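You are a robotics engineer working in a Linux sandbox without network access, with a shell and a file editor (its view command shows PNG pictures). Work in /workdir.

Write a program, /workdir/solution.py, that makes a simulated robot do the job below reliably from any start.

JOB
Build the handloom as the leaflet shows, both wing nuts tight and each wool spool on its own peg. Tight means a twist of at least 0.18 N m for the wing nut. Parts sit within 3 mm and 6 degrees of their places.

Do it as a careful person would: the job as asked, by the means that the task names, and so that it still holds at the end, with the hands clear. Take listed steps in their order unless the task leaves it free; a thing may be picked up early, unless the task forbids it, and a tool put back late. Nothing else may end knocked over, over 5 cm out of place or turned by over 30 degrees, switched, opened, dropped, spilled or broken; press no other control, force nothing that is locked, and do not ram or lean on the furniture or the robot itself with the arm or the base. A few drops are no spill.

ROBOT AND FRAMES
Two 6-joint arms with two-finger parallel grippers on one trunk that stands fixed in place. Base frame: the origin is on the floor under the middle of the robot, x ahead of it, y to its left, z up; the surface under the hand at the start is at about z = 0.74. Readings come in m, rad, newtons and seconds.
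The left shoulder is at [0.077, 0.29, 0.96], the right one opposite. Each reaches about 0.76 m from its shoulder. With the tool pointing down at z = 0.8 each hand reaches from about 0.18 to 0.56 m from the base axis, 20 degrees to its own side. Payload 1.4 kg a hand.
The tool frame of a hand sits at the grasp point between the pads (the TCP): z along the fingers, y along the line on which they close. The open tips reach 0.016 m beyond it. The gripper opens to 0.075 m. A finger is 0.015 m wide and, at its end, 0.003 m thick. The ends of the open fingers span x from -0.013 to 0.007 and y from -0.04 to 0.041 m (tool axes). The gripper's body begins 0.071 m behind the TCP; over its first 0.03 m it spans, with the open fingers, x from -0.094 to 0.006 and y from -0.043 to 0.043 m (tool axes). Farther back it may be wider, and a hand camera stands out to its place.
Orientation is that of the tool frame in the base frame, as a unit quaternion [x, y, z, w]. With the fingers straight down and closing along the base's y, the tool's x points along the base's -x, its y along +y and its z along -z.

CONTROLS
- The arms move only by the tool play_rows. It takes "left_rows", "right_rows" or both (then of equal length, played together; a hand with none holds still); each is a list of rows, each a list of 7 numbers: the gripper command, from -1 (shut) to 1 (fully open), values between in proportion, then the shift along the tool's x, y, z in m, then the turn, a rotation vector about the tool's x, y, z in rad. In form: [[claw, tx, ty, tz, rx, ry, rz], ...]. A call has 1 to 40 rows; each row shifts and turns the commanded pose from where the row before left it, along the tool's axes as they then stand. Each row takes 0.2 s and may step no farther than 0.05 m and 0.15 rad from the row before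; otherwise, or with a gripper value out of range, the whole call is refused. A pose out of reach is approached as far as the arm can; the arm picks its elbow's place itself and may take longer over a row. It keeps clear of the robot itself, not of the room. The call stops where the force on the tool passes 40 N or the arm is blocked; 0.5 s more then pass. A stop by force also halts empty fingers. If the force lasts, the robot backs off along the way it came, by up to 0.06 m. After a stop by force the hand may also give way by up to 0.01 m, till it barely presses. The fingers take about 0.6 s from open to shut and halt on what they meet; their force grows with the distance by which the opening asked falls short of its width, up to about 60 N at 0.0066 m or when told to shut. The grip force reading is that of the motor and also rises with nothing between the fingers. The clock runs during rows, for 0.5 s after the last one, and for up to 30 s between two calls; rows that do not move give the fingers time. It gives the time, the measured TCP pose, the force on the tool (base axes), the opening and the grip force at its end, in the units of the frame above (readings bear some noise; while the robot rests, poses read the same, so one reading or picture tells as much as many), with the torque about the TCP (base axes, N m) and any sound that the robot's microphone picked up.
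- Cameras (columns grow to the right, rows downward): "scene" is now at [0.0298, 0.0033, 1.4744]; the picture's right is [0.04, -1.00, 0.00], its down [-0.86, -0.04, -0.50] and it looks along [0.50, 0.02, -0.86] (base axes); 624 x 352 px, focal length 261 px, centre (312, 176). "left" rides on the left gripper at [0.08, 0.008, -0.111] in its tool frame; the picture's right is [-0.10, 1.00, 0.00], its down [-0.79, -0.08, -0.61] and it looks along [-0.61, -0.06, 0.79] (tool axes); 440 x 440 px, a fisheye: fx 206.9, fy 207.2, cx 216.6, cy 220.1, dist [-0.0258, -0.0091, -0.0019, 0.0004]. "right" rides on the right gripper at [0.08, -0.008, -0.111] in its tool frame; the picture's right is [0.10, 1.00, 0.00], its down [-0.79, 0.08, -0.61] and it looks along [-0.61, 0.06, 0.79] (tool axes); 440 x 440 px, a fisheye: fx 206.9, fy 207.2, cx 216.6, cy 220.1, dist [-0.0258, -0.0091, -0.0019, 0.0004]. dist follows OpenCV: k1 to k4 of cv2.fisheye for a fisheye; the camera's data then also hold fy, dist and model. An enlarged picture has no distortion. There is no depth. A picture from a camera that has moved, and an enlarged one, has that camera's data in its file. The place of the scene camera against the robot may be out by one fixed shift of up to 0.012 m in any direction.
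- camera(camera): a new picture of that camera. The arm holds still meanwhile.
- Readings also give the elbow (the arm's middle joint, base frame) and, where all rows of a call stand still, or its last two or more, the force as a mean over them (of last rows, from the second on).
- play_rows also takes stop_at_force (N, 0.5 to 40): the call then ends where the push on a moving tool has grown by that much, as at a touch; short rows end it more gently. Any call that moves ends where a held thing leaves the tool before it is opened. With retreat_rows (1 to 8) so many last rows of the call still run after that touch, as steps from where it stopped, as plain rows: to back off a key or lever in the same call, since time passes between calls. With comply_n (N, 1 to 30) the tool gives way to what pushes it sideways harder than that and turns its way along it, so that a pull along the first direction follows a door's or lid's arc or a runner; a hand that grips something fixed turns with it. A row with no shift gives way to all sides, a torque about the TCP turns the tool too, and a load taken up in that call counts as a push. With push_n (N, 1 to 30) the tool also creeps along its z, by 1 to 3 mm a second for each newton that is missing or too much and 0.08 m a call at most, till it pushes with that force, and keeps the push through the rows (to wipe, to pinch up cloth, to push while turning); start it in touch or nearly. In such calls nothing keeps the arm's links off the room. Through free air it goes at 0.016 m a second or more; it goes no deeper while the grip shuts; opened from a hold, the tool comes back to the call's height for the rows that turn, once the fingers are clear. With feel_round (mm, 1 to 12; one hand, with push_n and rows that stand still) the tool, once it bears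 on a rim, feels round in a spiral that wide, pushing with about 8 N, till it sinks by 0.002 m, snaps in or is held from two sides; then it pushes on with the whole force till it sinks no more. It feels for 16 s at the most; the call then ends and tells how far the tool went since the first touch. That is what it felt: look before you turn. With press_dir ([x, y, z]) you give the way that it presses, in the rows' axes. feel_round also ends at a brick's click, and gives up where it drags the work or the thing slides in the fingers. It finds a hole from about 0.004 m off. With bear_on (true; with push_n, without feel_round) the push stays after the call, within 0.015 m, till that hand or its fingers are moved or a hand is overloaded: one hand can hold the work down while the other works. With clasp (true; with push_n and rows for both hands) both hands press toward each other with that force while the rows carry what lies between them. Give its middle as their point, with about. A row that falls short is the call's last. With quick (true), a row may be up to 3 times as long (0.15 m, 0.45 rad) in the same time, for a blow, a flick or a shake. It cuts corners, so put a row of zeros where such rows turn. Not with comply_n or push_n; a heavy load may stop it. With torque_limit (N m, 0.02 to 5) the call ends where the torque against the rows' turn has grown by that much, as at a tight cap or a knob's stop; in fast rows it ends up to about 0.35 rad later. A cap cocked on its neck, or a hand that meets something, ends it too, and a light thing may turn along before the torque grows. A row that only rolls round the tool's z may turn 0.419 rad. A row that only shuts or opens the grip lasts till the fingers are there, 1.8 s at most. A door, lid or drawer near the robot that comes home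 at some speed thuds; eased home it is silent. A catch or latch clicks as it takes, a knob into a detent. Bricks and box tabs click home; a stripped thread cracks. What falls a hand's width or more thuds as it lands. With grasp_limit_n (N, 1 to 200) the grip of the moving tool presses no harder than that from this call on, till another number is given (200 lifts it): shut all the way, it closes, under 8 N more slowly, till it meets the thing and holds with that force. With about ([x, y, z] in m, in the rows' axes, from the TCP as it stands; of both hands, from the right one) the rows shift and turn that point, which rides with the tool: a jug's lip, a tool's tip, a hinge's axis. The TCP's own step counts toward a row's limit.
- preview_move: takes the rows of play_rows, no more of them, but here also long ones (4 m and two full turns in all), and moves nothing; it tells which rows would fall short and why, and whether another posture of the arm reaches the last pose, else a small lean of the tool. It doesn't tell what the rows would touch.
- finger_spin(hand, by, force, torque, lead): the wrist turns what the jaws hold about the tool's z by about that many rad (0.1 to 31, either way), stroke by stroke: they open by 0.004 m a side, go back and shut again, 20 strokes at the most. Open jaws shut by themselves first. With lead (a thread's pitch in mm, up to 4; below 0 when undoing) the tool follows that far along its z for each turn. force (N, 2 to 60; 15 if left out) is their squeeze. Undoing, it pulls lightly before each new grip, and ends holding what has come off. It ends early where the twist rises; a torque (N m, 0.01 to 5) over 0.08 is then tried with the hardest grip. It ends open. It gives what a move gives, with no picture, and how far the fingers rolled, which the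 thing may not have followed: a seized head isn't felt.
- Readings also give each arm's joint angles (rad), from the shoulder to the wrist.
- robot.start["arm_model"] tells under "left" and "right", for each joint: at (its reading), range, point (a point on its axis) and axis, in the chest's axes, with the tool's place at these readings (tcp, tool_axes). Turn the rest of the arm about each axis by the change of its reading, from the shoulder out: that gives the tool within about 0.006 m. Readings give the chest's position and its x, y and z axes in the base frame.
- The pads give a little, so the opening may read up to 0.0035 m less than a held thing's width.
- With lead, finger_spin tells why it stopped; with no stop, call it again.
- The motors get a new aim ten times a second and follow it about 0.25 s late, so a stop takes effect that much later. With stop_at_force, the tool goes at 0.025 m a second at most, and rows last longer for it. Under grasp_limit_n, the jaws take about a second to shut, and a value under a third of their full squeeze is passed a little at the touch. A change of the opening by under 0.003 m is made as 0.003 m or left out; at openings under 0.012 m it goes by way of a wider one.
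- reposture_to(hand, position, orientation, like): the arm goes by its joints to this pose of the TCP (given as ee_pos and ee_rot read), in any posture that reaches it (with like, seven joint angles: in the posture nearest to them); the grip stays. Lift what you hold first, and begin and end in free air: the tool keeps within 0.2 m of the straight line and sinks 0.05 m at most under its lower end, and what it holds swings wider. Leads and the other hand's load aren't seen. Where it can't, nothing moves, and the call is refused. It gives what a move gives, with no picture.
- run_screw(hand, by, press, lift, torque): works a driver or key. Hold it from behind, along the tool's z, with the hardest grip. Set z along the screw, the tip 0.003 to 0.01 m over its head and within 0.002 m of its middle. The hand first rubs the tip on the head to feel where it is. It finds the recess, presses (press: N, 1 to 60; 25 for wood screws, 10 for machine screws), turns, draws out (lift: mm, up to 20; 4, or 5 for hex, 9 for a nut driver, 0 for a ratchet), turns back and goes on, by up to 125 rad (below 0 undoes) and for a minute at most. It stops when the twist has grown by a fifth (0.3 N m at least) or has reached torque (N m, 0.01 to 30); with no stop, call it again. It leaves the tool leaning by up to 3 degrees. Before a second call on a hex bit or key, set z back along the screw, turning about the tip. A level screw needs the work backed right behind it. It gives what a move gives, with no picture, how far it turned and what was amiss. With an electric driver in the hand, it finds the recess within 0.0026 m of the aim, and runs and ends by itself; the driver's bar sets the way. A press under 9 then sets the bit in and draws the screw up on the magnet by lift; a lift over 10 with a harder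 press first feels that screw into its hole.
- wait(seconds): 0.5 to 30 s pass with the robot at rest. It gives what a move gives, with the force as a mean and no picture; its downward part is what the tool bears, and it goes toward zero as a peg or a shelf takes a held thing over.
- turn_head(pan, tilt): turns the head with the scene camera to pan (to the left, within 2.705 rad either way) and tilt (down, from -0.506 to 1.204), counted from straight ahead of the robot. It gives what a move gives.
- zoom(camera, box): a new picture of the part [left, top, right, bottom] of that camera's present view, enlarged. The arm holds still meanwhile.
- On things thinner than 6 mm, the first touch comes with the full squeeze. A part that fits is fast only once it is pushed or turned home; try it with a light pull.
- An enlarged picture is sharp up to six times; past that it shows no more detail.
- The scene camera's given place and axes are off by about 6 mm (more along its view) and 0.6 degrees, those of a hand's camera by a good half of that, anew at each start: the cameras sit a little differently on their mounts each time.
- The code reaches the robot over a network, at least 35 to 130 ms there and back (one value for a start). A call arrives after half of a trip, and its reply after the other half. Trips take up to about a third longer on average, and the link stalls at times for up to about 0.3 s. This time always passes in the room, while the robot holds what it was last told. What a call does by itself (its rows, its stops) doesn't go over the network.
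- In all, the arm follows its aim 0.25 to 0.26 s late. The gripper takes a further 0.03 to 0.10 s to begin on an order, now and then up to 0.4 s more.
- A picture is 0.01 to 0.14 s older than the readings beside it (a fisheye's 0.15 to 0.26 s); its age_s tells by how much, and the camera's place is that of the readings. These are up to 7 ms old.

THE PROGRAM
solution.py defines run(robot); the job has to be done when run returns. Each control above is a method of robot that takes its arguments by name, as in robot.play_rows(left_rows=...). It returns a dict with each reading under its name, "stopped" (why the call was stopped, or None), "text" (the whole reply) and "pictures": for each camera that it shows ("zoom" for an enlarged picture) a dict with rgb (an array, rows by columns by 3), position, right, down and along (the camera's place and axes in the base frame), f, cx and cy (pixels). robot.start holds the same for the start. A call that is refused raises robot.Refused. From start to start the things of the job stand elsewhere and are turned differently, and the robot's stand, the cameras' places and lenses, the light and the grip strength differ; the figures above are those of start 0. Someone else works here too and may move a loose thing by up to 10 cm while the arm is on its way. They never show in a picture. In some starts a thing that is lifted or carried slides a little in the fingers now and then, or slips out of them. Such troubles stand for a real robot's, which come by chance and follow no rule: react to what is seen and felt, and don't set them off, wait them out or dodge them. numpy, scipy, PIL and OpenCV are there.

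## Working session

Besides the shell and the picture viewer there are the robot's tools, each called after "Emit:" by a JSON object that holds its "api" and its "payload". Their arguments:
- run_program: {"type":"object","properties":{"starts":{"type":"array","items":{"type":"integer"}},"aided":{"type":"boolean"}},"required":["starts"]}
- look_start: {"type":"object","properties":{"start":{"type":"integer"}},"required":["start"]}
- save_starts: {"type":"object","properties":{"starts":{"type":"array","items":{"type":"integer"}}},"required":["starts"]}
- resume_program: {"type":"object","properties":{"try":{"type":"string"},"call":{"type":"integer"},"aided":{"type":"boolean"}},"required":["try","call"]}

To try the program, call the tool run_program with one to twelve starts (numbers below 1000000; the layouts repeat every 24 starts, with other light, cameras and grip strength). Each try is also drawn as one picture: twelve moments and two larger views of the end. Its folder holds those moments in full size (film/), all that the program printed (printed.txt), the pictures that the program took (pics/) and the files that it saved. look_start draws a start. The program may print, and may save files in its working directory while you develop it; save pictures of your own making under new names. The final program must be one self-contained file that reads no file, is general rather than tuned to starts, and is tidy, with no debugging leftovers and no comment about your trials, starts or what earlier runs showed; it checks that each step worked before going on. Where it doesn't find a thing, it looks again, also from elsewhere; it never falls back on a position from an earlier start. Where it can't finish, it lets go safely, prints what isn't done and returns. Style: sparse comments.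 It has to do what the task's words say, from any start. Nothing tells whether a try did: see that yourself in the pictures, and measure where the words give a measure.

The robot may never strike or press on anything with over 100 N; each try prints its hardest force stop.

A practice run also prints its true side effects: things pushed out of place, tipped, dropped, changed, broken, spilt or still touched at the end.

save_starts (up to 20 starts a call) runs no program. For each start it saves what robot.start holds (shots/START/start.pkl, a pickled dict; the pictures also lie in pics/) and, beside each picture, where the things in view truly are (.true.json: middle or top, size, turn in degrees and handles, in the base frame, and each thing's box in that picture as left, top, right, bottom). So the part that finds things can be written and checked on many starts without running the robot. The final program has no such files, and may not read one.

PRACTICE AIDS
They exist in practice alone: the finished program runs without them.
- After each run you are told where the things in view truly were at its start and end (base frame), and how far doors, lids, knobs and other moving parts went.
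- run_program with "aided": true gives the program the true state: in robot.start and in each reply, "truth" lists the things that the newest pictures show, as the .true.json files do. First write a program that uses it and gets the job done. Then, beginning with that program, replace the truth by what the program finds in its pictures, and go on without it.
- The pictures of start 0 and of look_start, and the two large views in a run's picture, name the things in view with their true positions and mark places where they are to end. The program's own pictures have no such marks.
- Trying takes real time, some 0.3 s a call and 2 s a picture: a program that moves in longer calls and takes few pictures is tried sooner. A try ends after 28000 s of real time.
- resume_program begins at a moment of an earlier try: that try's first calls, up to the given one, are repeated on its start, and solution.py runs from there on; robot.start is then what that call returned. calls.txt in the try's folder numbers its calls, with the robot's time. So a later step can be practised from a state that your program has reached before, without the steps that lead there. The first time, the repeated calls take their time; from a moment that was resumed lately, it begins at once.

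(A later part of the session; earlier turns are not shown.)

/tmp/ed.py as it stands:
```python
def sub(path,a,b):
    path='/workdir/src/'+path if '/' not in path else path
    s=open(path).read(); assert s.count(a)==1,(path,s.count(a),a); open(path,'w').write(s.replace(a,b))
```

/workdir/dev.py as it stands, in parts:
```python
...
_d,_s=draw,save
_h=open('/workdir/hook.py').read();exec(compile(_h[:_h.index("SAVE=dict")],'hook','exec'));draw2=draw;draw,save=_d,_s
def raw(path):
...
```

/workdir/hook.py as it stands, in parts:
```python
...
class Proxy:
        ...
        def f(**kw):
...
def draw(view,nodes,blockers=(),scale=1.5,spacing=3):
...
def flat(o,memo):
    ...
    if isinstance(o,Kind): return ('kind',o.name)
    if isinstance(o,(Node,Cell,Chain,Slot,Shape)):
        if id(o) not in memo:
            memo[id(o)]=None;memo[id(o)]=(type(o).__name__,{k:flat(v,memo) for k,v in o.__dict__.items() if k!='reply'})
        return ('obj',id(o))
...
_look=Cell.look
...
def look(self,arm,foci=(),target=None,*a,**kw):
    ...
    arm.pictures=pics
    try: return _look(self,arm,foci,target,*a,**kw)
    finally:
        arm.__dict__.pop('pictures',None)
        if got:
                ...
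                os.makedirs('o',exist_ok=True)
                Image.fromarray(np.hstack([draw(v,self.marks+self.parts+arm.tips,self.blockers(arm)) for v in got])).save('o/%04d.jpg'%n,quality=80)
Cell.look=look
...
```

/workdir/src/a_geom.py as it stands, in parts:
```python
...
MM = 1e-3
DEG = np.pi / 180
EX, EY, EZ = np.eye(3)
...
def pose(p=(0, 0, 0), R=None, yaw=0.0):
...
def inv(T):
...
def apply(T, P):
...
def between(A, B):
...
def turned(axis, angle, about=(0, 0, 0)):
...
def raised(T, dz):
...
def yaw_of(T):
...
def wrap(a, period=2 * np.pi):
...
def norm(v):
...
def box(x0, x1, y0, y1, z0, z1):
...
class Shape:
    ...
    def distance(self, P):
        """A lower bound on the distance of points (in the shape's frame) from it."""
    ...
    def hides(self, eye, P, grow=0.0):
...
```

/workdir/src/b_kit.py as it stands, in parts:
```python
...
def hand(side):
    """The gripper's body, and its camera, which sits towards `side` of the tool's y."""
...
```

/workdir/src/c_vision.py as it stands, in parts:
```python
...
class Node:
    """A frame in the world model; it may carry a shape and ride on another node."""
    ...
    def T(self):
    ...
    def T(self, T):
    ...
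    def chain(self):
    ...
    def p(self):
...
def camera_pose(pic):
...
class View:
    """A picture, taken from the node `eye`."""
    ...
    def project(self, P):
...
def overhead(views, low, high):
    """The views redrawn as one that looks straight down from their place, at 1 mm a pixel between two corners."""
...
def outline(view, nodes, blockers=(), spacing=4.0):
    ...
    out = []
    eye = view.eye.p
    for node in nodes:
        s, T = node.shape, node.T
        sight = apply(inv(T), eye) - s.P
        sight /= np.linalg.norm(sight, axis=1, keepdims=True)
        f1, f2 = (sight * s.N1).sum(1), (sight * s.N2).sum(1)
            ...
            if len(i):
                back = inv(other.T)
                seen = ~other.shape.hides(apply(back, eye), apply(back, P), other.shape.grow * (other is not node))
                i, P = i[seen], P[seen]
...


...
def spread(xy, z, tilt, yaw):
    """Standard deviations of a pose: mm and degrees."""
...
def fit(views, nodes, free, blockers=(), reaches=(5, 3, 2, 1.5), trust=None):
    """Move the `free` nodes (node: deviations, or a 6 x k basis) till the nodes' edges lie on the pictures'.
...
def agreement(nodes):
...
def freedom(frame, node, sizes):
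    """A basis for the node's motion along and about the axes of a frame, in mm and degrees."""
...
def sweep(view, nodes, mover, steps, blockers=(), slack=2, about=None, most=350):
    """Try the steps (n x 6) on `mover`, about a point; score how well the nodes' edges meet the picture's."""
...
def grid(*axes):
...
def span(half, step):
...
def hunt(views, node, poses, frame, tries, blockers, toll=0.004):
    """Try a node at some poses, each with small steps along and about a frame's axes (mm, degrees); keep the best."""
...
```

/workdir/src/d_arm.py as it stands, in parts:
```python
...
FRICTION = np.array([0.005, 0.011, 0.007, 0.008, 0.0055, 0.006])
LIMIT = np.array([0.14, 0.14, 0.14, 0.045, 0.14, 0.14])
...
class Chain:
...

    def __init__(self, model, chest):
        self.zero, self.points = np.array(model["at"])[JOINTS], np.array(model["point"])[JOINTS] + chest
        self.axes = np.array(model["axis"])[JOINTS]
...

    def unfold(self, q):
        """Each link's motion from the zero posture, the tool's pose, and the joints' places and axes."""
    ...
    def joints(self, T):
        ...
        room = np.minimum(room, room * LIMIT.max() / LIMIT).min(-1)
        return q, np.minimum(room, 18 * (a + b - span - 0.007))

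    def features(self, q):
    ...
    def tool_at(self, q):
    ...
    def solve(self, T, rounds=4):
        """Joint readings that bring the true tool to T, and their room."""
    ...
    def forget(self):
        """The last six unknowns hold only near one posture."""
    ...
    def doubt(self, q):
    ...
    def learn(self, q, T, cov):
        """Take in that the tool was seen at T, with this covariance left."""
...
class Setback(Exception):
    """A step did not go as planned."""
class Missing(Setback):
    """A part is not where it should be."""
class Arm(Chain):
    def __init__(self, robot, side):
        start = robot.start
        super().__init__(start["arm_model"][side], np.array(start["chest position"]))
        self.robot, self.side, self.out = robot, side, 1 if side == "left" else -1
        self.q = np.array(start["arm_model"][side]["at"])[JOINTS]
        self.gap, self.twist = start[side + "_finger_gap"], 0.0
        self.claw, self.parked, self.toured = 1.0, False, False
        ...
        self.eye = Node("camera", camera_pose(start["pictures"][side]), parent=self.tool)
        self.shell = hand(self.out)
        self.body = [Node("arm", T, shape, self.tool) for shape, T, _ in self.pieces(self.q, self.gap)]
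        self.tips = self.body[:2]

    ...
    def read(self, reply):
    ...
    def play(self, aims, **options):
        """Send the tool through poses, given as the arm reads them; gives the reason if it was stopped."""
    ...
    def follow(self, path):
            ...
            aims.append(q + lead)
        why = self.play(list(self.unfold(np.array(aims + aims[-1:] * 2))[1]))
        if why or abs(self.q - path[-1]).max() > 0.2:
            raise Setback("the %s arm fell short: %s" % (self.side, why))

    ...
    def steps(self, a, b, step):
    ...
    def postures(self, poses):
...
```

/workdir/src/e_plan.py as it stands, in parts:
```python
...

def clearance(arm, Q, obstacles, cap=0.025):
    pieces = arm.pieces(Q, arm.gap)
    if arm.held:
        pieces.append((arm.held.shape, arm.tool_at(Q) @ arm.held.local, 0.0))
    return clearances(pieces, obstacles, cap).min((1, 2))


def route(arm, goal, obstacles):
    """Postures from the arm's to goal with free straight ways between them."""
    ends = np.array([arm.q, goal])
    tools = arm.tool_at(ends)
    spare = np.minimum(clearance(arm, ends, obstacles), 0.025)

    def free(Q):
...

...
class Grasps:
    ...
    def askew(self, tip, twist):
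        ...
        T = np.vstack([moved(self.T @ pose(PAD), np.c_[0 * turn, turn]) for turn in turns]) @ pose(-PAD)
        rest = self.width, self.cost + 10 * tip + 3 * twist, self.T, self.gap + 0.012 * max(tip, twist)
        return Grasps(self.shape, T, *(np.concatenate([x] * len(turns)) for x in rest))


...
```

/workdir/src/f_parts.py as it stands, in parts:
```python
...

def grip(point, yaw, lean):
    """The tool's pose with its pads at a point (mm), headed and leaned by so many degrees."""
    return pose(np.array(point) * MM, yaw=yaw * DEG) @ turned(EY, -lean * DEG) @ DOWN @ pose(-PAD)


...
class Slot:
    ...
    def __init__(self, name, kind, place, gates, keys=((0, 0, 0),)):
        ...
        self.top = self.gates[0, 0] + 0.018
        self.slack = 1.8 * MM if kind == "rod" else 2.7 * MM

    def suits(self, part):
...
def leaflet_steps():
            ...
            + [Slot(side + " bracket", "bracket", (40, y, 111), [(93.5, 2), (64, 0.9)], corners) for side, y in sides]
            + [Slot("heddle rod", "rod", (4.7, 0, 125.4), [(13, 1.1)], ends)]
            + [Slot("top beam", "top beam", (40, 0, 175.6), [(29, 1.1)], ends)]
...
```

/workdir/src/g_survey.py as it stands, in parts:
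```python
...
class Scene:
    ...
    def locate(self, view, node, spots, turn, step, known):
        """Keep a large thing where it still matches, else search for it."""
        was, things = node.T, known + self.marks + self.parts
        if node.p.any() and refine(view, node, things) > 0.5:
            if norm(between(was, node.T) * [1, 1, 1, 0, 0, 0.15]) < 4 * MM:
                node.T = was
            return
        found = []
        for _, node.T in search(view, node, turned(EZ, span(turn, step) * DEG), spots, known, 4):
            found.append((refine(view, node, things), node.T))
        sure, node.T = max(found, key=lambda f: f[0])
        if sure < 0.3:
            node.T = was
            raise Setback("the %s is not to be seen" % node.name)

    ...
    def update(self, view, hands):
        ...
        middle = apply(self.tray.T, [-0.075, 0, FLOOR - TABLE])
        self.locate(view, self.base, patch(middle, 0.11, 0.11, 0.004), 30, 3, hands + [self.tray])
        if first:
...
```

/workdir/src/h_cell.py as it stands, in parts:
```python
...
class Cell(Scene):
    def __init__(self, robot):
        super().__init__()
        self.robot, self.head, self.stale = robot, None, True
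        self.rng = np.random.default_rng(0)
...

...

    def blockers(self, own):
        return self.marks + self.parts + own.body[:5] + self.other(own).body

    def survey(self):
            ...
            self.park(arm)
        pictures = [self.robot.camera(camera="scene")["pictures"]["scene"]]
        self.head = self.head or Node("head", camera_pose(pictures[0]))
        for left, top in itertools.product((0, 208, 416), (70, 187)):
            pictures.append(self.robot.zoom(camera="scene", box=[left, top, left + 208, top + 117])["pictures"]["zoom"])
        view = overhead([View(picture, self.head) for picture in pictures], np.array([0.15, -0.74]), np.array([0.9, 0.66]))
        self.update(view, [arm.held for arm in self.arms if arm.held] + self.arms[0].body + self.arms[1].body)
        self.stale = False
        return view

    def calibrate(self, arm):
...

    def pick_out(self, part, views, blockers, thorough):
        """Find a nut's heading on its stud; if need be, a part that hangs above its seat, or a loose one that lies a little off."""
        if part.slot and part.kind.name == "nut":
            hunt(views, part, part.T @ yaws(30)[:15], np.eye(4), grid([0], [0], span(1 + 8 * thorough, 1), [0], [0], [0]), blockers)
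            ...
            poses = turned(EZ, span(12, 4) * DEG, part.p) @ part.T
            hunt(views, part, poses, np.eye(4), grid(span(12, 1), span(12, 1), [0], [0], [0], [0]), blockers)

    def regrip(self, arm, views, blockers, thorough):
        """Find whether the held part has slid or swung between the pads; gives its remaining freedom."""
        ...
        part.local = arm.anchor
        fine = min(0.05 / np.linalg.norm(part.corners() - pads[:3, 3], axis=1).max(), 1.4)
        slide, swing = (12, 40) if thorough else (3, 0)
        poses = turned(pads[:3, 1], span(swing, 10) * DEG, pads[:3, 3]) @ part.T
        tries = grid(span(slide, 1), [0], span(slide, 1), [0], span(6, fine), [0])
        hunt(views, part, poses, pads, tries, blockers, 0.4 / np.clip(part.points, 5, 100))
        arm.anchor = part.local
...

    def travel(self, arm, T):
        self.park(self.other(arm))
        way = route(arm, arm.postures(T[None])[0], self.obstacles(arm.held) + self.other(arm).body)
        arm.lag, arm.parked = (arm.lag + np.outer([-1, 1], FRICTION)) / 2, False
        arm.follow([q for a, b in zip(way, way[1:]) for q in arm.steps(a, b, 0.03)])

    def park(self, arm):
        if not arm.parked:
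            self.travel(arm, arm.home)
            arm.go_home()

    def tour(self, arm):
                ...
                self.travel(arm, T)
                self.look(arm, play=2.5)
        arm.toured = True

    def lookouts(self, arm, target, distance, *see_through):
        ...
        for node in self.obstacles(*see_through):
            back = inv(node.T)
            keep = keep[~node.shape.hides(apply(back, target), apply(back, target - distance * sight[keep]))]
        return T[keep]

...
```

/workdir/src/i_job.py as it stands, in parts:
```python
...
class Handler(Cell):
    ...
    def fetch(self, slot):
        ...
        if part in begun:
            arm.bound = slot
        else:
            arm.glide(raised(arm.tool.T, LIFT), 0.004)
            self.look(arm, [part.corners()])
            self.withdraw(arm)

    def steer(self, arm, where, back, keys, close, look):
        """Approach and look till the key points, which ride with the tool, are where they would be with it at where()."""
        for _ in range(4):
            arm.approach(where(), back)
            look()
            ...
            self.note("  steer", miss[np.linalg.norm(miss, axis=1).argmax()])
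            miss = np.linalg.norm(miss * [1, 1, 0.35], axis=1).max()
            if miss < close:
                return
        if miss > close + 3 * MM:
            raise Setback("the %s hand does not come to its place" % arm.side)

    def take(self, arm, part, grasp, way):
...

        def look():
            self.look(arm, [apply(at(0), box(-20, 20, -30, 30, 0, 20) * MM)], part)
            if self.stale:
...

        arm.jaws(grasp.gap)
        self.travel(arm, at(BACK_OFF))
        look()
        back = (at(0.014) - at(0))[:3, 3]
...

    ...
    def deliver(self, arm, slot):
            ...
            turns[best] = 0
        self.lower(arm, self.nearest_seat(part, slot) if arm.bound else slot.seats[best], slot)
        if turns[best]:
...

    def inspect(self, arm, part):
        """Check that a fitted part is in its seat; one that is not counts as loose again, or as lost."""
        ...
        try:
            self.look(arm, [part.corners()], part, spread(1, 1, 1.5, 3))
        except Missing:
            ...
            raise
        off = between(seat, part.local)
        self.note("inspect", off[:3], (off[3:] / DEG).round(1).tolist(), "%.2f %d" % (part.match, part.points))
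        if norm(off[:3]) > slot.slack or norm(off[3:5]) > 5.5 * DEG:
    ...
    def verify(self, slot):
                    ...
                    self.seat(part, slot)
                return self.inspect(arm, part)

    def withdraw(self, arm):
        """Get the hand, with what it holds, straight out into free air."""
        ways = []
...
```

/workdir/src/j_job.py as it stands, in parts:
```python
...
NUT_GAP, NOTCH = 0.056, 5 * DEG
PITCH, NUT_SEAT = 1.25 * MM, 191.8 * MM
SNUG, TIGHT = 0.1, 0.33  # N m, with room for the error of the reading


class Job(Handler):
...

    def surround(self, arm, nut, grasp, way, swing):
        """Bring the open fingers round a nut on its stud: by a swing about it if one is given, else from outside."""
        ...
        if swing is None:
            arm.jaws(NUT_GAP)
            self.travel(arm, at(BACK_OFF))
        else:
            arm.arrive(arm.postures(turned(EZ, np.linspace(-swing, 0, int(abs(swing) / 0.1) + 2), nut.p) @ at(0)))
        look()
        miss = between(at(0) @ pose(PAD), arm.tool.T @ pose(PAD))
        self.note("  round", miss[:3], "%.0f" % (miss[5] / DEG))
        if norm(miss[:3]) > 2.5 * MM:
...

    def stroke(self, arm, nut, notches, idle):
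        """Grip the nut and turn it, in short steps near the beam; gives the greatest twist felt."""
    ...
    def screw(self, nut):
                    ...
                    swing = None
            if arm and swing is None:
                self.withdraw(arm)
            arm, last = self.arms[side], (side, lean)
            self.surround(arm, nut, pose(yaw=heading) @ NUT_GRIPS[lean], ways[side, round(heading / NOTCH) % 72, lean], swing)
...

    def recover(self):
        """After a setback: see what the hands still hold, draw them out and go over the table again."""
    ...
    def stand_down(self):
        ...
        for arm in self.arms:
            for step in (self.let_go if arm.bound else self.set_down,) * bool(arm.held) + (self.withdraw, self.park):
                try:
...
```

```bash
cd /workdir; cp -r src old/src_v4; cat > /tmp/e1.py <<'E'
exec(open('/tmp/ed.py').read())
# keep-out
sub('d_arm.py','''    def __init__(self, model, chest):
        self.zero,''','''    def __init__(self, model, chest, shell):
        self.shell, self.bulges = shell, np.vstack([shape.corners for shape in shell]).T
        self.zero,''')
sub('d_arm.py','''        return q, np.minimum(room, 18 * (a + b - span - 0.007))
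''','''        return q, np.minimum(room, 18 * np.minimum(a + b - span - 0.007, self.standoff(T)))

    def standoff(self, T):
        """How far the hand, as read, stays from where the robot halts it to keep it off its own stand."""
        x, y, z = np.moveaxis(T[..., :3, :3] @ self.bulges + T[..., :3, 3:], -2, 0)
        return np.max([x - 0.167, abs(y) - 0.432, z - 0.9], 0).min(-1)
''')
sub('d_arm.py','''        super().__init__(start["arm_model"][side], np.array(start["chest position"]))
        self.robot, self.side, self.out = robot, side, 1 if side == "left" else -1
''','''        self.robot, self.side, self.out = robot, side, 1 if side == "left" else -1
        super().__init__(start["arm_model"][side], np.array(start["chest position"]), hand(self.out))
''')
sub('d_arm.py','''        self.shell = hand(self.out)
''','')
sub('d_arm.py','''        why = self.play(list(self.unfold(np.array(aims + aims[-1:] * 2))[1]))
''','''        aims = np.clip(aims + aims[-1:] * 2, self.low - LIMIT + 0.005, self.high + LIMIT - 0.005)
        why = self.play(list(self.unfold(aims)[1]))
''')
sub('e_plan.py','''def clearance(arm, Q, obstacles, cap=0.025):
    pieces = arm.pieces(Q, arm.gap)
    if arm.held:
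        pieces.append((arm.held.shape, arm.tool_at(Q) @ arm.held.local, 0.0))
    return clearances(pieces, obstacles, cap).min((1, 2))
''','''def clearance(arm, Q, obstacles, gap=None):
    pieces = arm.pieces(Q, gap or arm.gap)
    if arm.held:
        pieces.append((arm.held.shape, arm.tool_at(Q) @ arm.held.local, 0.0))
    return np.minimum(clearances(pieces, obstacles, 0.025).min((1, 2)), arm.standoff(arm.unfold(Q)[1]) + 0.007)


def way_out(arm, q, obstacles, gap=None):
    """Postures from q straight out into air so free that the fingers can go to a new gap there."""
    ways = []
    for way in (1,) if arm.held else (0, 1):
        Q, room = arm.solve(backed(arm.tool_at(q), way, np.arange(0, 0.22, 0.005)[:, None]))
        free = [clearance(arm, Q, obstacles, g) for g in (np.linspace(arm.gap, gap, 3) if gap else [None])]
        end = np.argmax((np.min(free, 0) > 0.016) | (room < min(room[0], 0) - 0.03))
        along = free[0][:end + 1]
        ways.append((along.min() + 0.3 * along.mean() + 0.3 * np.min(free, 0)[end], [q] + list(Q[1:end + 1])))
    return max(ways, key=lambda w: w[0])[1]
''')
sub('e_plan.py','''def route(arm, goal, obstacles):
    """Postures from the arm's to goal with free straight ways between them."""
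    ends = np.array([arm.q, goal])
    tools = arm.tool_at(ends)
    spare = np.minimum(clearance(arm, ends, obstacles), 0.025)
''','''def route(arm, goal, obstacles):
    """Postures from the arm's to goal with free straight ways between them."""
    ends = np.array([arm.q, goal])
    tools = arm.tool_at(ends)
    spare = clearance(arm, ends, obstacles)
''')
sub('e_plan.py','self.cost + 10 * tip + 3 * twist','self.cost + 10 * tip + 12 * twist ** 2')
sub('h_cell.py','''    def travel(self, arm, T):
        self.park(self.other(arm))
        way = route(arm, arm.postures(T[None])[0], self.obstacles(arm.held) + self.other(arm).body)
        arm.lag, arm.parked = (arm.lag + np.outer([-1, 1], FRICTION)) / 2, False
        arm.follow([q for a, b in zip(way, way[1:]) for q in arm.steps(a, b, 0.03)])
''','''    def withdraw(self, arm, gap=None):
        path = way_out(arm, arm.q, self.obstacles(arm.held), gap)
        if len(path) > 1:
            arm.follow(path[1:])

    def travel(self, arm, T, gap=None):
        """Take the tool to T by a free way, slowly where things are near, and with a new gap if one is given."""
        self.park(self.other(arm))
        self.withdraw(arm, gap)
        if gap:
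            arm.jaws(gap)
        obstacles = self.obstacles(arm.held) + self.other(arm).body
        way_in = way_out(arm, arm.postures(T[None])[0], obstacles)[::-1]
        way = route(arm, way_in[0], obstacles)
        Q = np.array([arm.q] + [q for a, b in zip(way, way[1:]) for q in arm.steps(a, b, 0.03)])
        near = clearance(arm, Q, obstacles) < 0.024
        path = [q for k in range(1, len(Q)) for q in np.linspace(Q[k - 1], Q[k], 4 if near[k - 1:k + 1].any() else 2)[1:]]
        arm.lag, arm.parked = (arm.lag + np.outer([-1, 1], FRICTION)) / 2, False
        arm.follow(path + way_in[1:])
''')
s=open('/workdir/src/i_job.py').read();i=s.index('\n    def withdraw(');open('/workdir/src/i_job.py','w').write(s[:i])
sub('i_job.py','''        arm.jaws(grasp.gap)
        self.travel(arm, at(BACK_OFF))
''','''        self.travel(arm, at(BACK_OFF), grasp.gap)
''')
sub('i_job.py','''            self.look(arm, [part.corners()])
            self.withdraw(arm)
''','''            self.look(arm, [part.corners()])
''')
sub('j_job.py','''            arm.jaws(NUT_GAP)
            self.travel(arm, at(BACK_OFF))
''','''            self.travel(arm, at(BACK_OFF), NUT_GAP)
''')
sub('j_job.py','''            if arm and swing is None:
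                self.withdraw(arm)
''','')
sub('j_job.py','''            if not arm.parked:
                self.withdraw(arm)
''','')
sub('j_job.py','(self.withdraw, self.park):','(self.park,):')
# steer
sub('i_job.py','''        for _ in range(4):
            arm.approach(where(), back)''','''        for allowance in np.array([0, 0, 0, 1, 2, 3, 3]) * MM:
            arm.approach(where(), back)''')
sub('i_job.py','''            miss = np.linalg.norm(miss * [1, 1, 0.35], axis=1).max()
            if miss < close:
                return
        if miss > close + 3 * MM:
            raise Setback(''','''            if np.linalg.norm(miss * [1, 1, 0.35], axis=1).max() < close + allowance:
                return
        raise Setback(''')
# lookouts / verify
sub('h_cell.py','''            back = inv(node.T)
            keep = keep[~node.shape.hides(apply(back, target), apply(back, target - distance * sight[keep]))]
''','''            here = apply(inv(node.T), target)
            if node.shape.distance(here[None]) > 0:
                keep = keep[~node.shape.hides(here, apply(inv(node.T), target - distance * sight[keep]))]
''')
sub('i_job.py','''                return self.inspect(arm, part)
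''','''                return self.inspect(arm, part)
        raise Setback("no camera can be brought to the %s" % slot.name)
''')
E
python3 /tmp/e1.py; tail -22 src/i_job.py
```

```text
        self.note("inspect", off[:3], (off[3:] / DEG).round(1).tolist(), "%.2f %d" % (part.match, part.points))
        if norm(off[:3]) > slot.slack or norm(off[3:5]) > 5.5 * DEG:
            part.ride(None)
            part.slot = slot.part = None
            raise Setback("the %s is not in its seat" % slot.name)
        part.local = pose(np.r_[seat[:2, 3], part.local[2, 3]], yaw=yaw_of(part.local)) if part.kind.name == "nut" else seat

    def verify(self, slot):
        """Have a hand's camera tell whether a slot holds its part."""
        part = slot.part
        if part is None:
            part = Part(slot.kind, self.base.T @ slot.seats[0])
            part.name, part.colour = (slot.name, WOOL[slot.name.split()[0]]) if slot.kind.name == "spool" else (part.name, None)
        middle = apply(part.T, part.shape.middle)
        for arm in self.arms[::1 if middle[1] > 0 else -1]:
            for T in self.lookouts(arm, middle, 0.22, part)[:1]:
                self.travel(arm, T)
                if slot.part is None:
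                    self.parts.append(part)
                    self.seat(part, slot)
                return self.inspect(arm, part)
        raise Setback("no camera can be brought to the %s" % slot.name)
```

```bash
cd /workdir; cat > /tmp/e2.py <<'E'
exec(open('/tmp/ed.py').read())
sub('c_vision.py','''    eye = view.eye.p
    for node in nodes:
''','''    eye = view.eye.p
    backs = {node: inv(node.T) for node in (*nodes, *blockers)}
    blockers = [n for n in blockers if n.shape.distance(apply(backs[n], [eye])) > n.shape.grow + 3 * MM]
    for node in nodes:
''')
sub('c_vision.py','sight = apply(inv(T), eye) - s.P','sight = apply(backs[node], eye) - s.P')
sub('c_vision.py','''                back = inv(other.T)
''','''                back = backs[other]
''')
sub('g_survey.py','''        was, things = node.T, known + self.marks + self.parts
        if node.p.any() and refine(view, node, things) > 0.5:
            if norm(between(was, node.T) * [1, 1, 1, 0, 0, 0.15]) < 4 * MM:
                node.T = was
            return
        found = []
        for _, node.T in search(view, node, turned(EZ, span(turn, step) * DEG), spots, known, 4):
            found.append((refine(view, node, things), node.T))
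        sure, node.T = max(found, key=lambda f: f[0])
        if sure < 0.3:
            node.T = was
            raise Setback(''','''        was, things = node.T, known + self.marks + self.parts
        found = [(refine(view, node, things) + 0.03 if node.p.any() else 0, node.T)]
        if found[0][0] < 0.7:
            for _, node.T in search(view, node, turned(EZ, span(turn, step) * DEG), spots, known, 4):
                found.append((refine(view, node, things), node.T))
        sure, T = max(found, key=lambda f: f[0])
        self.note("   locate", node.name, "%.2f %.2f" % (found[0][0], sure), between(was, T)[:2], "%.1f" % (between(was, T)[5] / DEG))
        node.T = T if sure > 0.3 and norm(between(was, T) * [1, 1, 1, 0, 0, 0.15]) > 4 * MM else was
        if sure < 0.3:
            raise Setback(''')
sub('g_survey.py','patch(middle, 0.11, 0.11, 0.004), 30, 3,','patch(middle, 0.11, 0.11, 0.004), 42, 3,')
sub('h_cell.py','self.robot, self.head, self.stale = robot, None, True','self.robot, self.head, self.overview, self.stale = robot, None, None, True')
sub('h_cell.py','''    def blockers(self, own):
        return self.marks + self.parts + own.body[:5] + self.other(own).body
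''','''    def hands(self):
        return [arm.held for arm in self.arms if arm.held] + self.arms[0].body + self.arms[1].body

    def blockers(self):
        return self.marks + self.parts + self.arms[0].body + self.arms[1].body

    def enlarged(self, frame):
        return View(self.robot.zoom(camera="scene", box=frame)["pictures"]["zoom"], self.head)
''')
sub('h_cell.py','''        pictures = [self.robot.camera(camera="scene")["pictures"]["scene"]]
        self.head = self.head or Node("head", camera_pose(pictures[0]))
        for left, top in itertools.product((0, 208, 416), (70, 187)):
            pictures.append(self.robot.zoom(camera="scene", box=[left, top, left + 208, top + 117])["pictures"]["zoom"])
        view = overhead([View(picture, self.head) for picture in pictures], np.array([0.15, -0.74]), np.array([0.9, 0.66]))
        self.update(view, [arm.held for arm in self.arms if arm.held] + self.arms[0].body + self.arms[1].body)
        self.stale = False
        return view
''','''        picture = self.robot.camera(camera="scene")["pictures"]["scene"]
        self.head = self.head or Node("head", camera_pose(picture))
        self.overview = View(picture, self.head)
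        tiles = [self.enlarged([left, top, left + 208, top + 117]) for left in (0, 208, 416) for top in (70, 187)]
        view = overhead([self.overview] + tiles, np.array([0.15, -0.74]), np.array([0.9, 0.66]))
        self.update(view, self.hands())
        self.stale = False
        return view

    def watch(self, part):
        """A view of the loom and a part from the head, in which the base is followed if it has been shoved."""
        P = apply(self.base.T, box(-75, 75, -135, 135, 0, 200) * MM)
        uv = self.overview.project(np.vstack([P, part.corners()]) if part else P)
        view = self.enlarged(np.clip([uv.min(0) - 6, uv.max(0) + 6], 0, self.overview.size).astype(int).ravel().tolist())
        self.locate(view, self.base, patch(self.base.p, 0.04, 0.04, 0.004), 42, 3, self.hands() + [self.tray])
        return view
''')
s=open('/workdir/src/h_cell.py').read();i=s.index('    def look(');j=s.index('    def pick_out(')
s=s[:i]+'''    def aim_hand(self, arm, view, things, doubt):
        """Turn the hand's pose about its camera till the things are near where the view shows them."""
        blur = (norm(doubt[3:]) + norm(doubt[:3]) / 0.25) / DEG
        for wide in (min(2 * blur, 9) * (blur > 1), 9):
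            steps = grid([0], [0], [0], span(wide, 0.4), span(wide, 0.4), span(0.7 * wide, 1.5)) @ freedom(arm.eye.T, arm.eye, 1).T
            best = steps[sweep(view, things, arm.tool, steps, self.blockers(), 2, arm.eye.p).argmax()]
            arm.tool.T = turned(best[3:], 1, arm.eye.p) @ arm.tool.T
            fit([view], things, {arm.tool: doubt}, self.blockers(), (5, 3), {n: MM for n in things})
            if agreement(things) > 0.5:
                break
            arm.update(arm.q)

    def look(self, arm, foci=(), target=None, leeway=ON_TABLE, wary=False):
        """Fix the hand's pose against the things in view, along with that of the loose parts, a target and a held part.

        The head's camera helps with a long part off the table, and when wary of a shoved base.
        """
        views, part = arm.pictures(*foci), arm.held or target
        long = part and part.parent and part.shape.radius > 0.11
        if long or wary:
            views.append(self.watch(part if long else None))
        things = [n for n in self.marks + self.parts if n is not arm.held]
        loom = [n for n in things if self.base in n.chain()]
        before, anchor = {n: n.local for n in self.marks + self.parts + [self.head]}, arm.anchor
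        arm.forget()
        free = {part: ON_TABLE for part in self.loose()}
        free.update({arm.tool: arm.doubt(arm.q), self.head: spread(1.5, 1.5, 0.15, 0.15),
                     self.base: spread(2.5, 0.05, 0.05, 1.5) if wary else spread(0.5, 0.05, 0.05, 0.3)})
        if target:
            free[target] = leeway
        self.aim_hand(arm, views[0], things, free[arm.tool])
        trust = {n: 0.5 * MM for n in things if n not in free}
        for thorough in (False, True):
            if arm.held:
                free[arm.held] = self.regrip(arm, views, thorough)
            if target:
                self.pick_out(target, views, thorough)
            cov = fit(views, self.marks + self.parts, free, self.blockers(), (4, 3, 2, 1.5), trust)
            if not (part and part.points > 25 and part.match < 0.7):
                break
        again = not wary and self.base.points > 40 and agreement(loom) < 0.6
        fair = agreement(things) > 0.4 and not again
        self.note("   loom %.2f" % agreement(loom), "again" * bool(again))
        for node in before:
            if not fair or (node in free and node.match < (0.45 if node in (part, self.base) else 0.7)):
                node.local = before[node]
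        if fair:
            arm.learn(arm.q, arm.tool.T, cov[arm.tool])
        arm.update(arm.q)
        amiss = part and part.points > 25 and part.match < (0.45 if part.parent else 0.62)
        if amiss or not fair:
            arm.anchor = anchor
        if again:
            return self.look(arm, foci, target, leeway, True)
        if not fair:
            raise Setback("the %s camera does not show what it should" % arm.side)
        if self.base.points > 60 and self.base.match < 0.3:
            raise Setback("the base is not where it was")
        for other in self.loose():
            if other.points > 40 and other.match < 0.3 and norm(other.p - arm.tool.p) < 0.25 and other.alarms < 2:
                self.stale, other.alarms = True, other.alarms + 1
        if arm.held:
            arm.held.doubted = amiss
        elif amiss:
            raise Missing("the %s is not where it was" % target.name)
        return views

'''+s[j:]
open('/workdir/src/h_cell.py','w').write(s)
sub('h_cell.py','''    def pick_out(self, part, views, blockers, thorough):
        """Find a nut's heading on its stud; if need be, a part that hangs above its seat, or a loose one that lies a little off."""
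''','''    def pick_out(self, part, views, thorough):
        """Find a nut's heading on its stud; if need be, a part that hangs above its seat, or a loose one that lies a little off."""
        blockers = self.blockers()
''')
sub('h_cell.py','grid(span(12, 1), span(12, 1), [0], [0], [0], [0]), blockers)','grid(span(24, 1.2), span(24, 1.2), [0], [0], [0], [0]), blockers, 0.002)')
sub('h_cell.py','def regrip(self, arm, views, blockers, thorough):','def regrip(self, arm, views, thorough):')
sub('h_cell.py','''        fine = min(0.05 / np.linalg.norm(part.corners() - pads[:3, 3], axis=1).max(), 1.4)
        slide, swing = (12, 40) if thorough else (3, 0)
''','''        reach = np.linalg.norm(part.corners() - pads[:3, 3], axis=1).max()
        slide, swing = (12, 40) if thorough else (3, 10 * (reach > 0.2))
''')
sub('h_cell.py','''span(6, fine), [0])
        hunt(views, part, poses, pads, tries, blockers,''','''span(6, min(0.05 / reach, 1.4)), [0])
        hunt(views, part, poses, pads, tries, self.blockers(),''')
sub('h_cell.py','self.look(arm, play=2.5)','self.look(arm, wary=True)')
# lower
sub('i_job.py','''        arm.bound = slot
        for press in (0.003, 0.008, 0.014):
            if above > 1.2 * MM or (slot and side > 0.7 * slot.slack):
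                arm.glide(at(-press if above > 1.2 * MM else MM), 0.003)
                before, (side, above) = above, look()
                self.note("down", side, above)
                if before - 0.7 * MM < above < 4 * MM and above > 1.2 * MM:
                    break
''','''        arm.bound, stalls = slot, 0
        while stalls < 3 and (above > 1.2 * MM or (slot and side > 0.7 * slot.slack)):
            if stalls and above > 6 * MM:
                arm.glide(at(above + 3 * MM), 0.003)
            arm.glide(at(above - 0.03 if above > 0.04 else -0.003 - 0.005 * stalls if above > 1.2 * MM else MM), 0.003)
            before, (side, above) = above, look()
            self.note("down", side, above)
            stalls += above > before - 0.012 or above < 0.01
            if before - 0.7 * MM < above < 4 * MM and above > 1.2 * MM:
                break
''')
sub('i_job.py','self.lower(arm, self.nearest_seat(part, slot) if arm.bound else slot.seats[best], slot)','self.lower(arm, pose(slot.lead) @ (self.nearest_seat(part, slot) if arm.bound else slot.seats[best]), slot)')
sub('i_job.py','''    def inspect(self, arm, part):''','''    def inspect(self, arm, part, wary=False):''')
sub('i_job.py','part, spread(1, 1, 1.5, 3))','part, spread(1, 1, 1.5, 3), wary)')
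sub('i_job.py','''        off = between(seat, part.local)
''','''        off, z = between(seat, part.local), part.local[2, 3]
        if part.kind.name == "nut":
            off[2] = z - np.clip(z, NUT_SEAT, slot.seats[0, 2, 3])
''')
sub('i_job.py','pose(np.r_[seat[:2, 3], part.local[2, 3]], yaw','pose(np.r_[seat[:2, 3], z], yaw')
sub('f_parts.py','''        self.slack = 1.8 * MM if kind == "rod" else 2.7 * MM
''','''        # Tightening the nuts twists the posts in their play, and the forks carry the rod to the left.
        self.slack, self.lead = (2.3 * MM, -MM * EY) if kind == "rod" else (2.7 * MM, 0 * EY)
''')
sub('f_parts.py','(4.7, 0, 125.4)','(4.3, 0, 124.4)')
sub('f_parts.py','''

def grip(point''','''PITCH, NUT_SEAT = 1.25 * MM, 191.8 * MM


def grip(point''')
sub('j_job.py','''PITCH, NUT_SEAT = 1.25 * MM, 191.8 * MM
SNUG, TIGHT = 0.1, 0.33  # N m''','''SNUG, FIRM, TIGHT = 0.13, 0.22, 0.33  # N m''')
sub('j_job.py','def surround(self, arm, nut, grasp, way, swing):','def surround(self, arm, nut, grasp, way, swing, wary):')
sub('j_job.py','''        def look():
            self.look(arm, [nut.corners()], nut, spread(0.3, 0.7, 0.1, 4))''','''        def look(wary=False):
            self.look(arm, [nut.corners()], nut, spread(0.3, 0.7, 0.1, 4), wary)''')
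sub('j_job.py','''        look()
        miss = between''','''        look(wary)
        miss = between''')
s=open('/workdir/src/j_job.py').read();i=s.index('    def stroke(');j=s.index('    def recover(')
s=s[:i]+'''    def stroke(self, arm, nut, notches, idle, snug):
        """Grip the nut and turn it, in short steps near the beam; gives the greatest twist, and whether the nut stalled."""
        arm.jaws(0, rows=3, grasp_limit_n=200)
        if arm.gap < 10 * MM:
            raise Setback("the nut is not in the fingers")
        to_go, start, gap = (nut.local[2, 3] - NUT_SEAT) / PITCH, arm.tool.T, arm.gap
        done, twists, stalled = 0, [0.0], False
        while done < notches and not stalled:
            more = min(notches - done, notches if to_go > 2 else 1 if snug else 2)
            # Bearing down starts the thread, and at the end keeps the loom from turning along.
            self.swing(arm, nut, start, (done + np.arange(1, more + 1)) * NOTCH, 6 * MM if snug else 3 * MM * (to_go > 5.5))
            done += more
            twists.append(arm.twist - np.median(idle))
            if len(idle) < 12 and to_go > 2 and twists[-1] < TIGHT:
                idle.append(arm.twist)
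            snug = snug or twists[-1] > SNUG
            stalled = twists[-1] > TIGHT or min(twists[-4:]) > SNUG or 0.03 < arm.gap < gap - 0.5 * MM
        turn = between(start, arm.tool.T)[5]
        nut.T = raised(turned(EZ, turn, nut.p) @ nut.T, turn / (2 * np.pi) * PITCH)
        self.note("stroke", arm.side, "n %d turn %.0f to go %.1f gap %.1f %.1f idle %.2f" % (
            notches, turn / DEG, to_go, gap * 1e3, arm.gap * 1e3, np.median(idle)), np.round(twists[1:], 2).tolist())
        arm.unclamp(NUT_GAP)
        return max(twists), stalled

    def screw(self, nut):
        """Turn a nut down its stud, stroke by stroke, till it is tight."""
        worth, ways = self.wrench(nut)
        arm = last = None
        idle, snug, stalls = ([0.08], [0.08]), False, 0
        for _ in range(90):
            side, lean, heading, notches = self.next_stroke(nut, worth, last, snug)
            swing = None
            if last == (side, lean):
                now = yaw_of(arm.tool.T @ inv(NUT_GRIPS[lean]))
                swing = (heading - now + 0.5) % (2 * np.pi) - 0.5
                if worth[side, np.rint(np.linspace(now, now + swing, 72) / NOTCH).astype(int)[2:] % 72, lean].min() < -3:
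                    swing = None
            arm, last = self.arms[side], (side, lean)
            way = ways[side, round(heading / NOTCH) % 72, lean]
            self.surround(arm, nut, pose(yaw=heading) @ NUT_GRIPS[lean], way, swing, snug)
            across = abs(wrap(heading - yaw_of(nut.T), np.pi))
            self.note("  heading %.0f lean %d across %.0f" % (heading / DEG, lean, across / DEG))
            if 15 * DEG < across < 82 * DEG:
                continue
            twist, stalled = self.stroke(arm, nut, notches, idle[side], snug)
            to_go = (nut.local[2, 3] - NUT_SEAT) / PITCH
            snug = snug or (to_go < 1.6 and twist > SNUG)
            stalls = stalls + (twist > TIGHT) + (twist > FIRM) + 0.3 if stalled else 0
            if stalls > (2.2 if to_go < 0.8 else 6):
                break
        self.withdraw(arm)
        self.inspect(arm, nut, True)
        nut.tight = stalls > 2.2 and nut.local[2, 3] < NUT_SEAT + 2 * MM
        if not nut.tight:
            raise Setback("the nut does not come tight")
        if not any(slot.kind is nut.kind for slot in self.undone()):
            for slot in self.slots:
                if slot.lead.any():
                    slot.lead, slot.part.doubted = 0 * EY, True

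'''+s[j:]
open('/workdir/src/j_job.py','w').write(s)
sub('/workdir/hook.py',"""    if isinstance(o,(Node,Cell,Chain,Slot,Shape)):""","""    if isinstance(o,(Node,Cell,Chain,Slot,Shape,View)):""")
sub('/workdir/hook.py',"if k!='reply'}","if k not in('reply','rgb')}")
sub('/workdir/hook.py',"self.blockers(arm))","self.blockers())")
sub('/workdir/hook.py',"""    try: return _look(self,arm,foci,target,*a,**kw)
    finally:
""","""    oldw=self.watch;self.watch=lambda p:(got.append(Cell.watch(self,p)),got[-1])[1]
    if 'pictures' in oldp: old=oldp['pictures0']
    try: return _look(self,arm,foci,target,*a,**kw)
    finally:
        self.__dict__.pop('watch',None)
""".replace("    if 'pictures' in oldp: old=oldp['pictures0']\n",""))
sub('/workdir/hook.py',"np.hstack([draw(v,self.marks+self.parts+arm.tips,self.blockers()) for v in got])","np.hstack([cv2.copyMakeBorder(i,0,660-i.shape[0],0,0,0) for i in [draw(v,self.marks+self.parts+arm.tips,self.blockers()) for v in got[-4:]]])")
E
python3 /tmp/e2.py; sed -n '/^def look/,/^Cell.look/p' hook.py; ./mk.sh x/full.py
```

```text
def look(self,arm,foci=(),target=None,*a,**kw):
    t0=time.time();T0=arm.tool.T;got=[];old=arm.pictures;t1=target and target.T;h0=arm.held and arm.held.local;b0=self.base.T
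    def pics(*f):
        v=old(*f);got.extend(v)
        if SAVE['raw']:
            del arm.pictures
            os.makedirs('raw',exist_ok=True);memo={};root=flat((self,arm,[{k:(x.astype(np.uint8) if k=='rgb' else x) for k,x in w.__dict__.items() if k!='maps'} for w in got],target),memo)
            pickle.dump((root,memo),open('raw/%04d.pkl'%ROBOT[0].calls,'wb'))
        return v
    arm.pictures=pics
    oldw=self.watch;self.watch=lambda p:(got.append(Cell.watch(self,p)),got[-1])[1]
    try: return _look(self,arm,foci,target,*a,**kw)
    finally:
        self.__dict__.pop('watch',None)
        arm.__dict__.pop('pictures',None)
        if got:
            n=ROBOT[0].calls
            log('look',arm.side[0],'agree %.2f'%agreement(self.marks+self.parts),'tool',dd(T0,arm.tool.T),'base',(self.base.p-b0[:3,3])[:2],('%s %d/%.2f d%s'%(target.name,target.points,target.match,dd(t1,target.T))+truth_of(target)) if target else '',('held %d/%.2f d%s '%(arm.held.points,arm.held.match,dd(h0,arm.held.local))+truth_of(arm.held)) if arm.held else '',['%s %.2f'%(p.name,p.match) for p in self.parts+self.marks if p.points>25 and p.match<0.5] or '','%.1fs'%(time.time()-t0))
            if SAVE['pics']:
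                os.makedirs('o',exist_ok=True)
                Image.fromarray(np.hstack([cv2.copyMakeBorder(i,0,660-i.shape[0],0,0,0) for i in [draw(v,self.marks+self.parts+arm.tips,self.blockers()) for v in got[-4:]]])).save('o/%04d.jpg'%n,quality=80)
Cell.look=look
2039 solution.py
```

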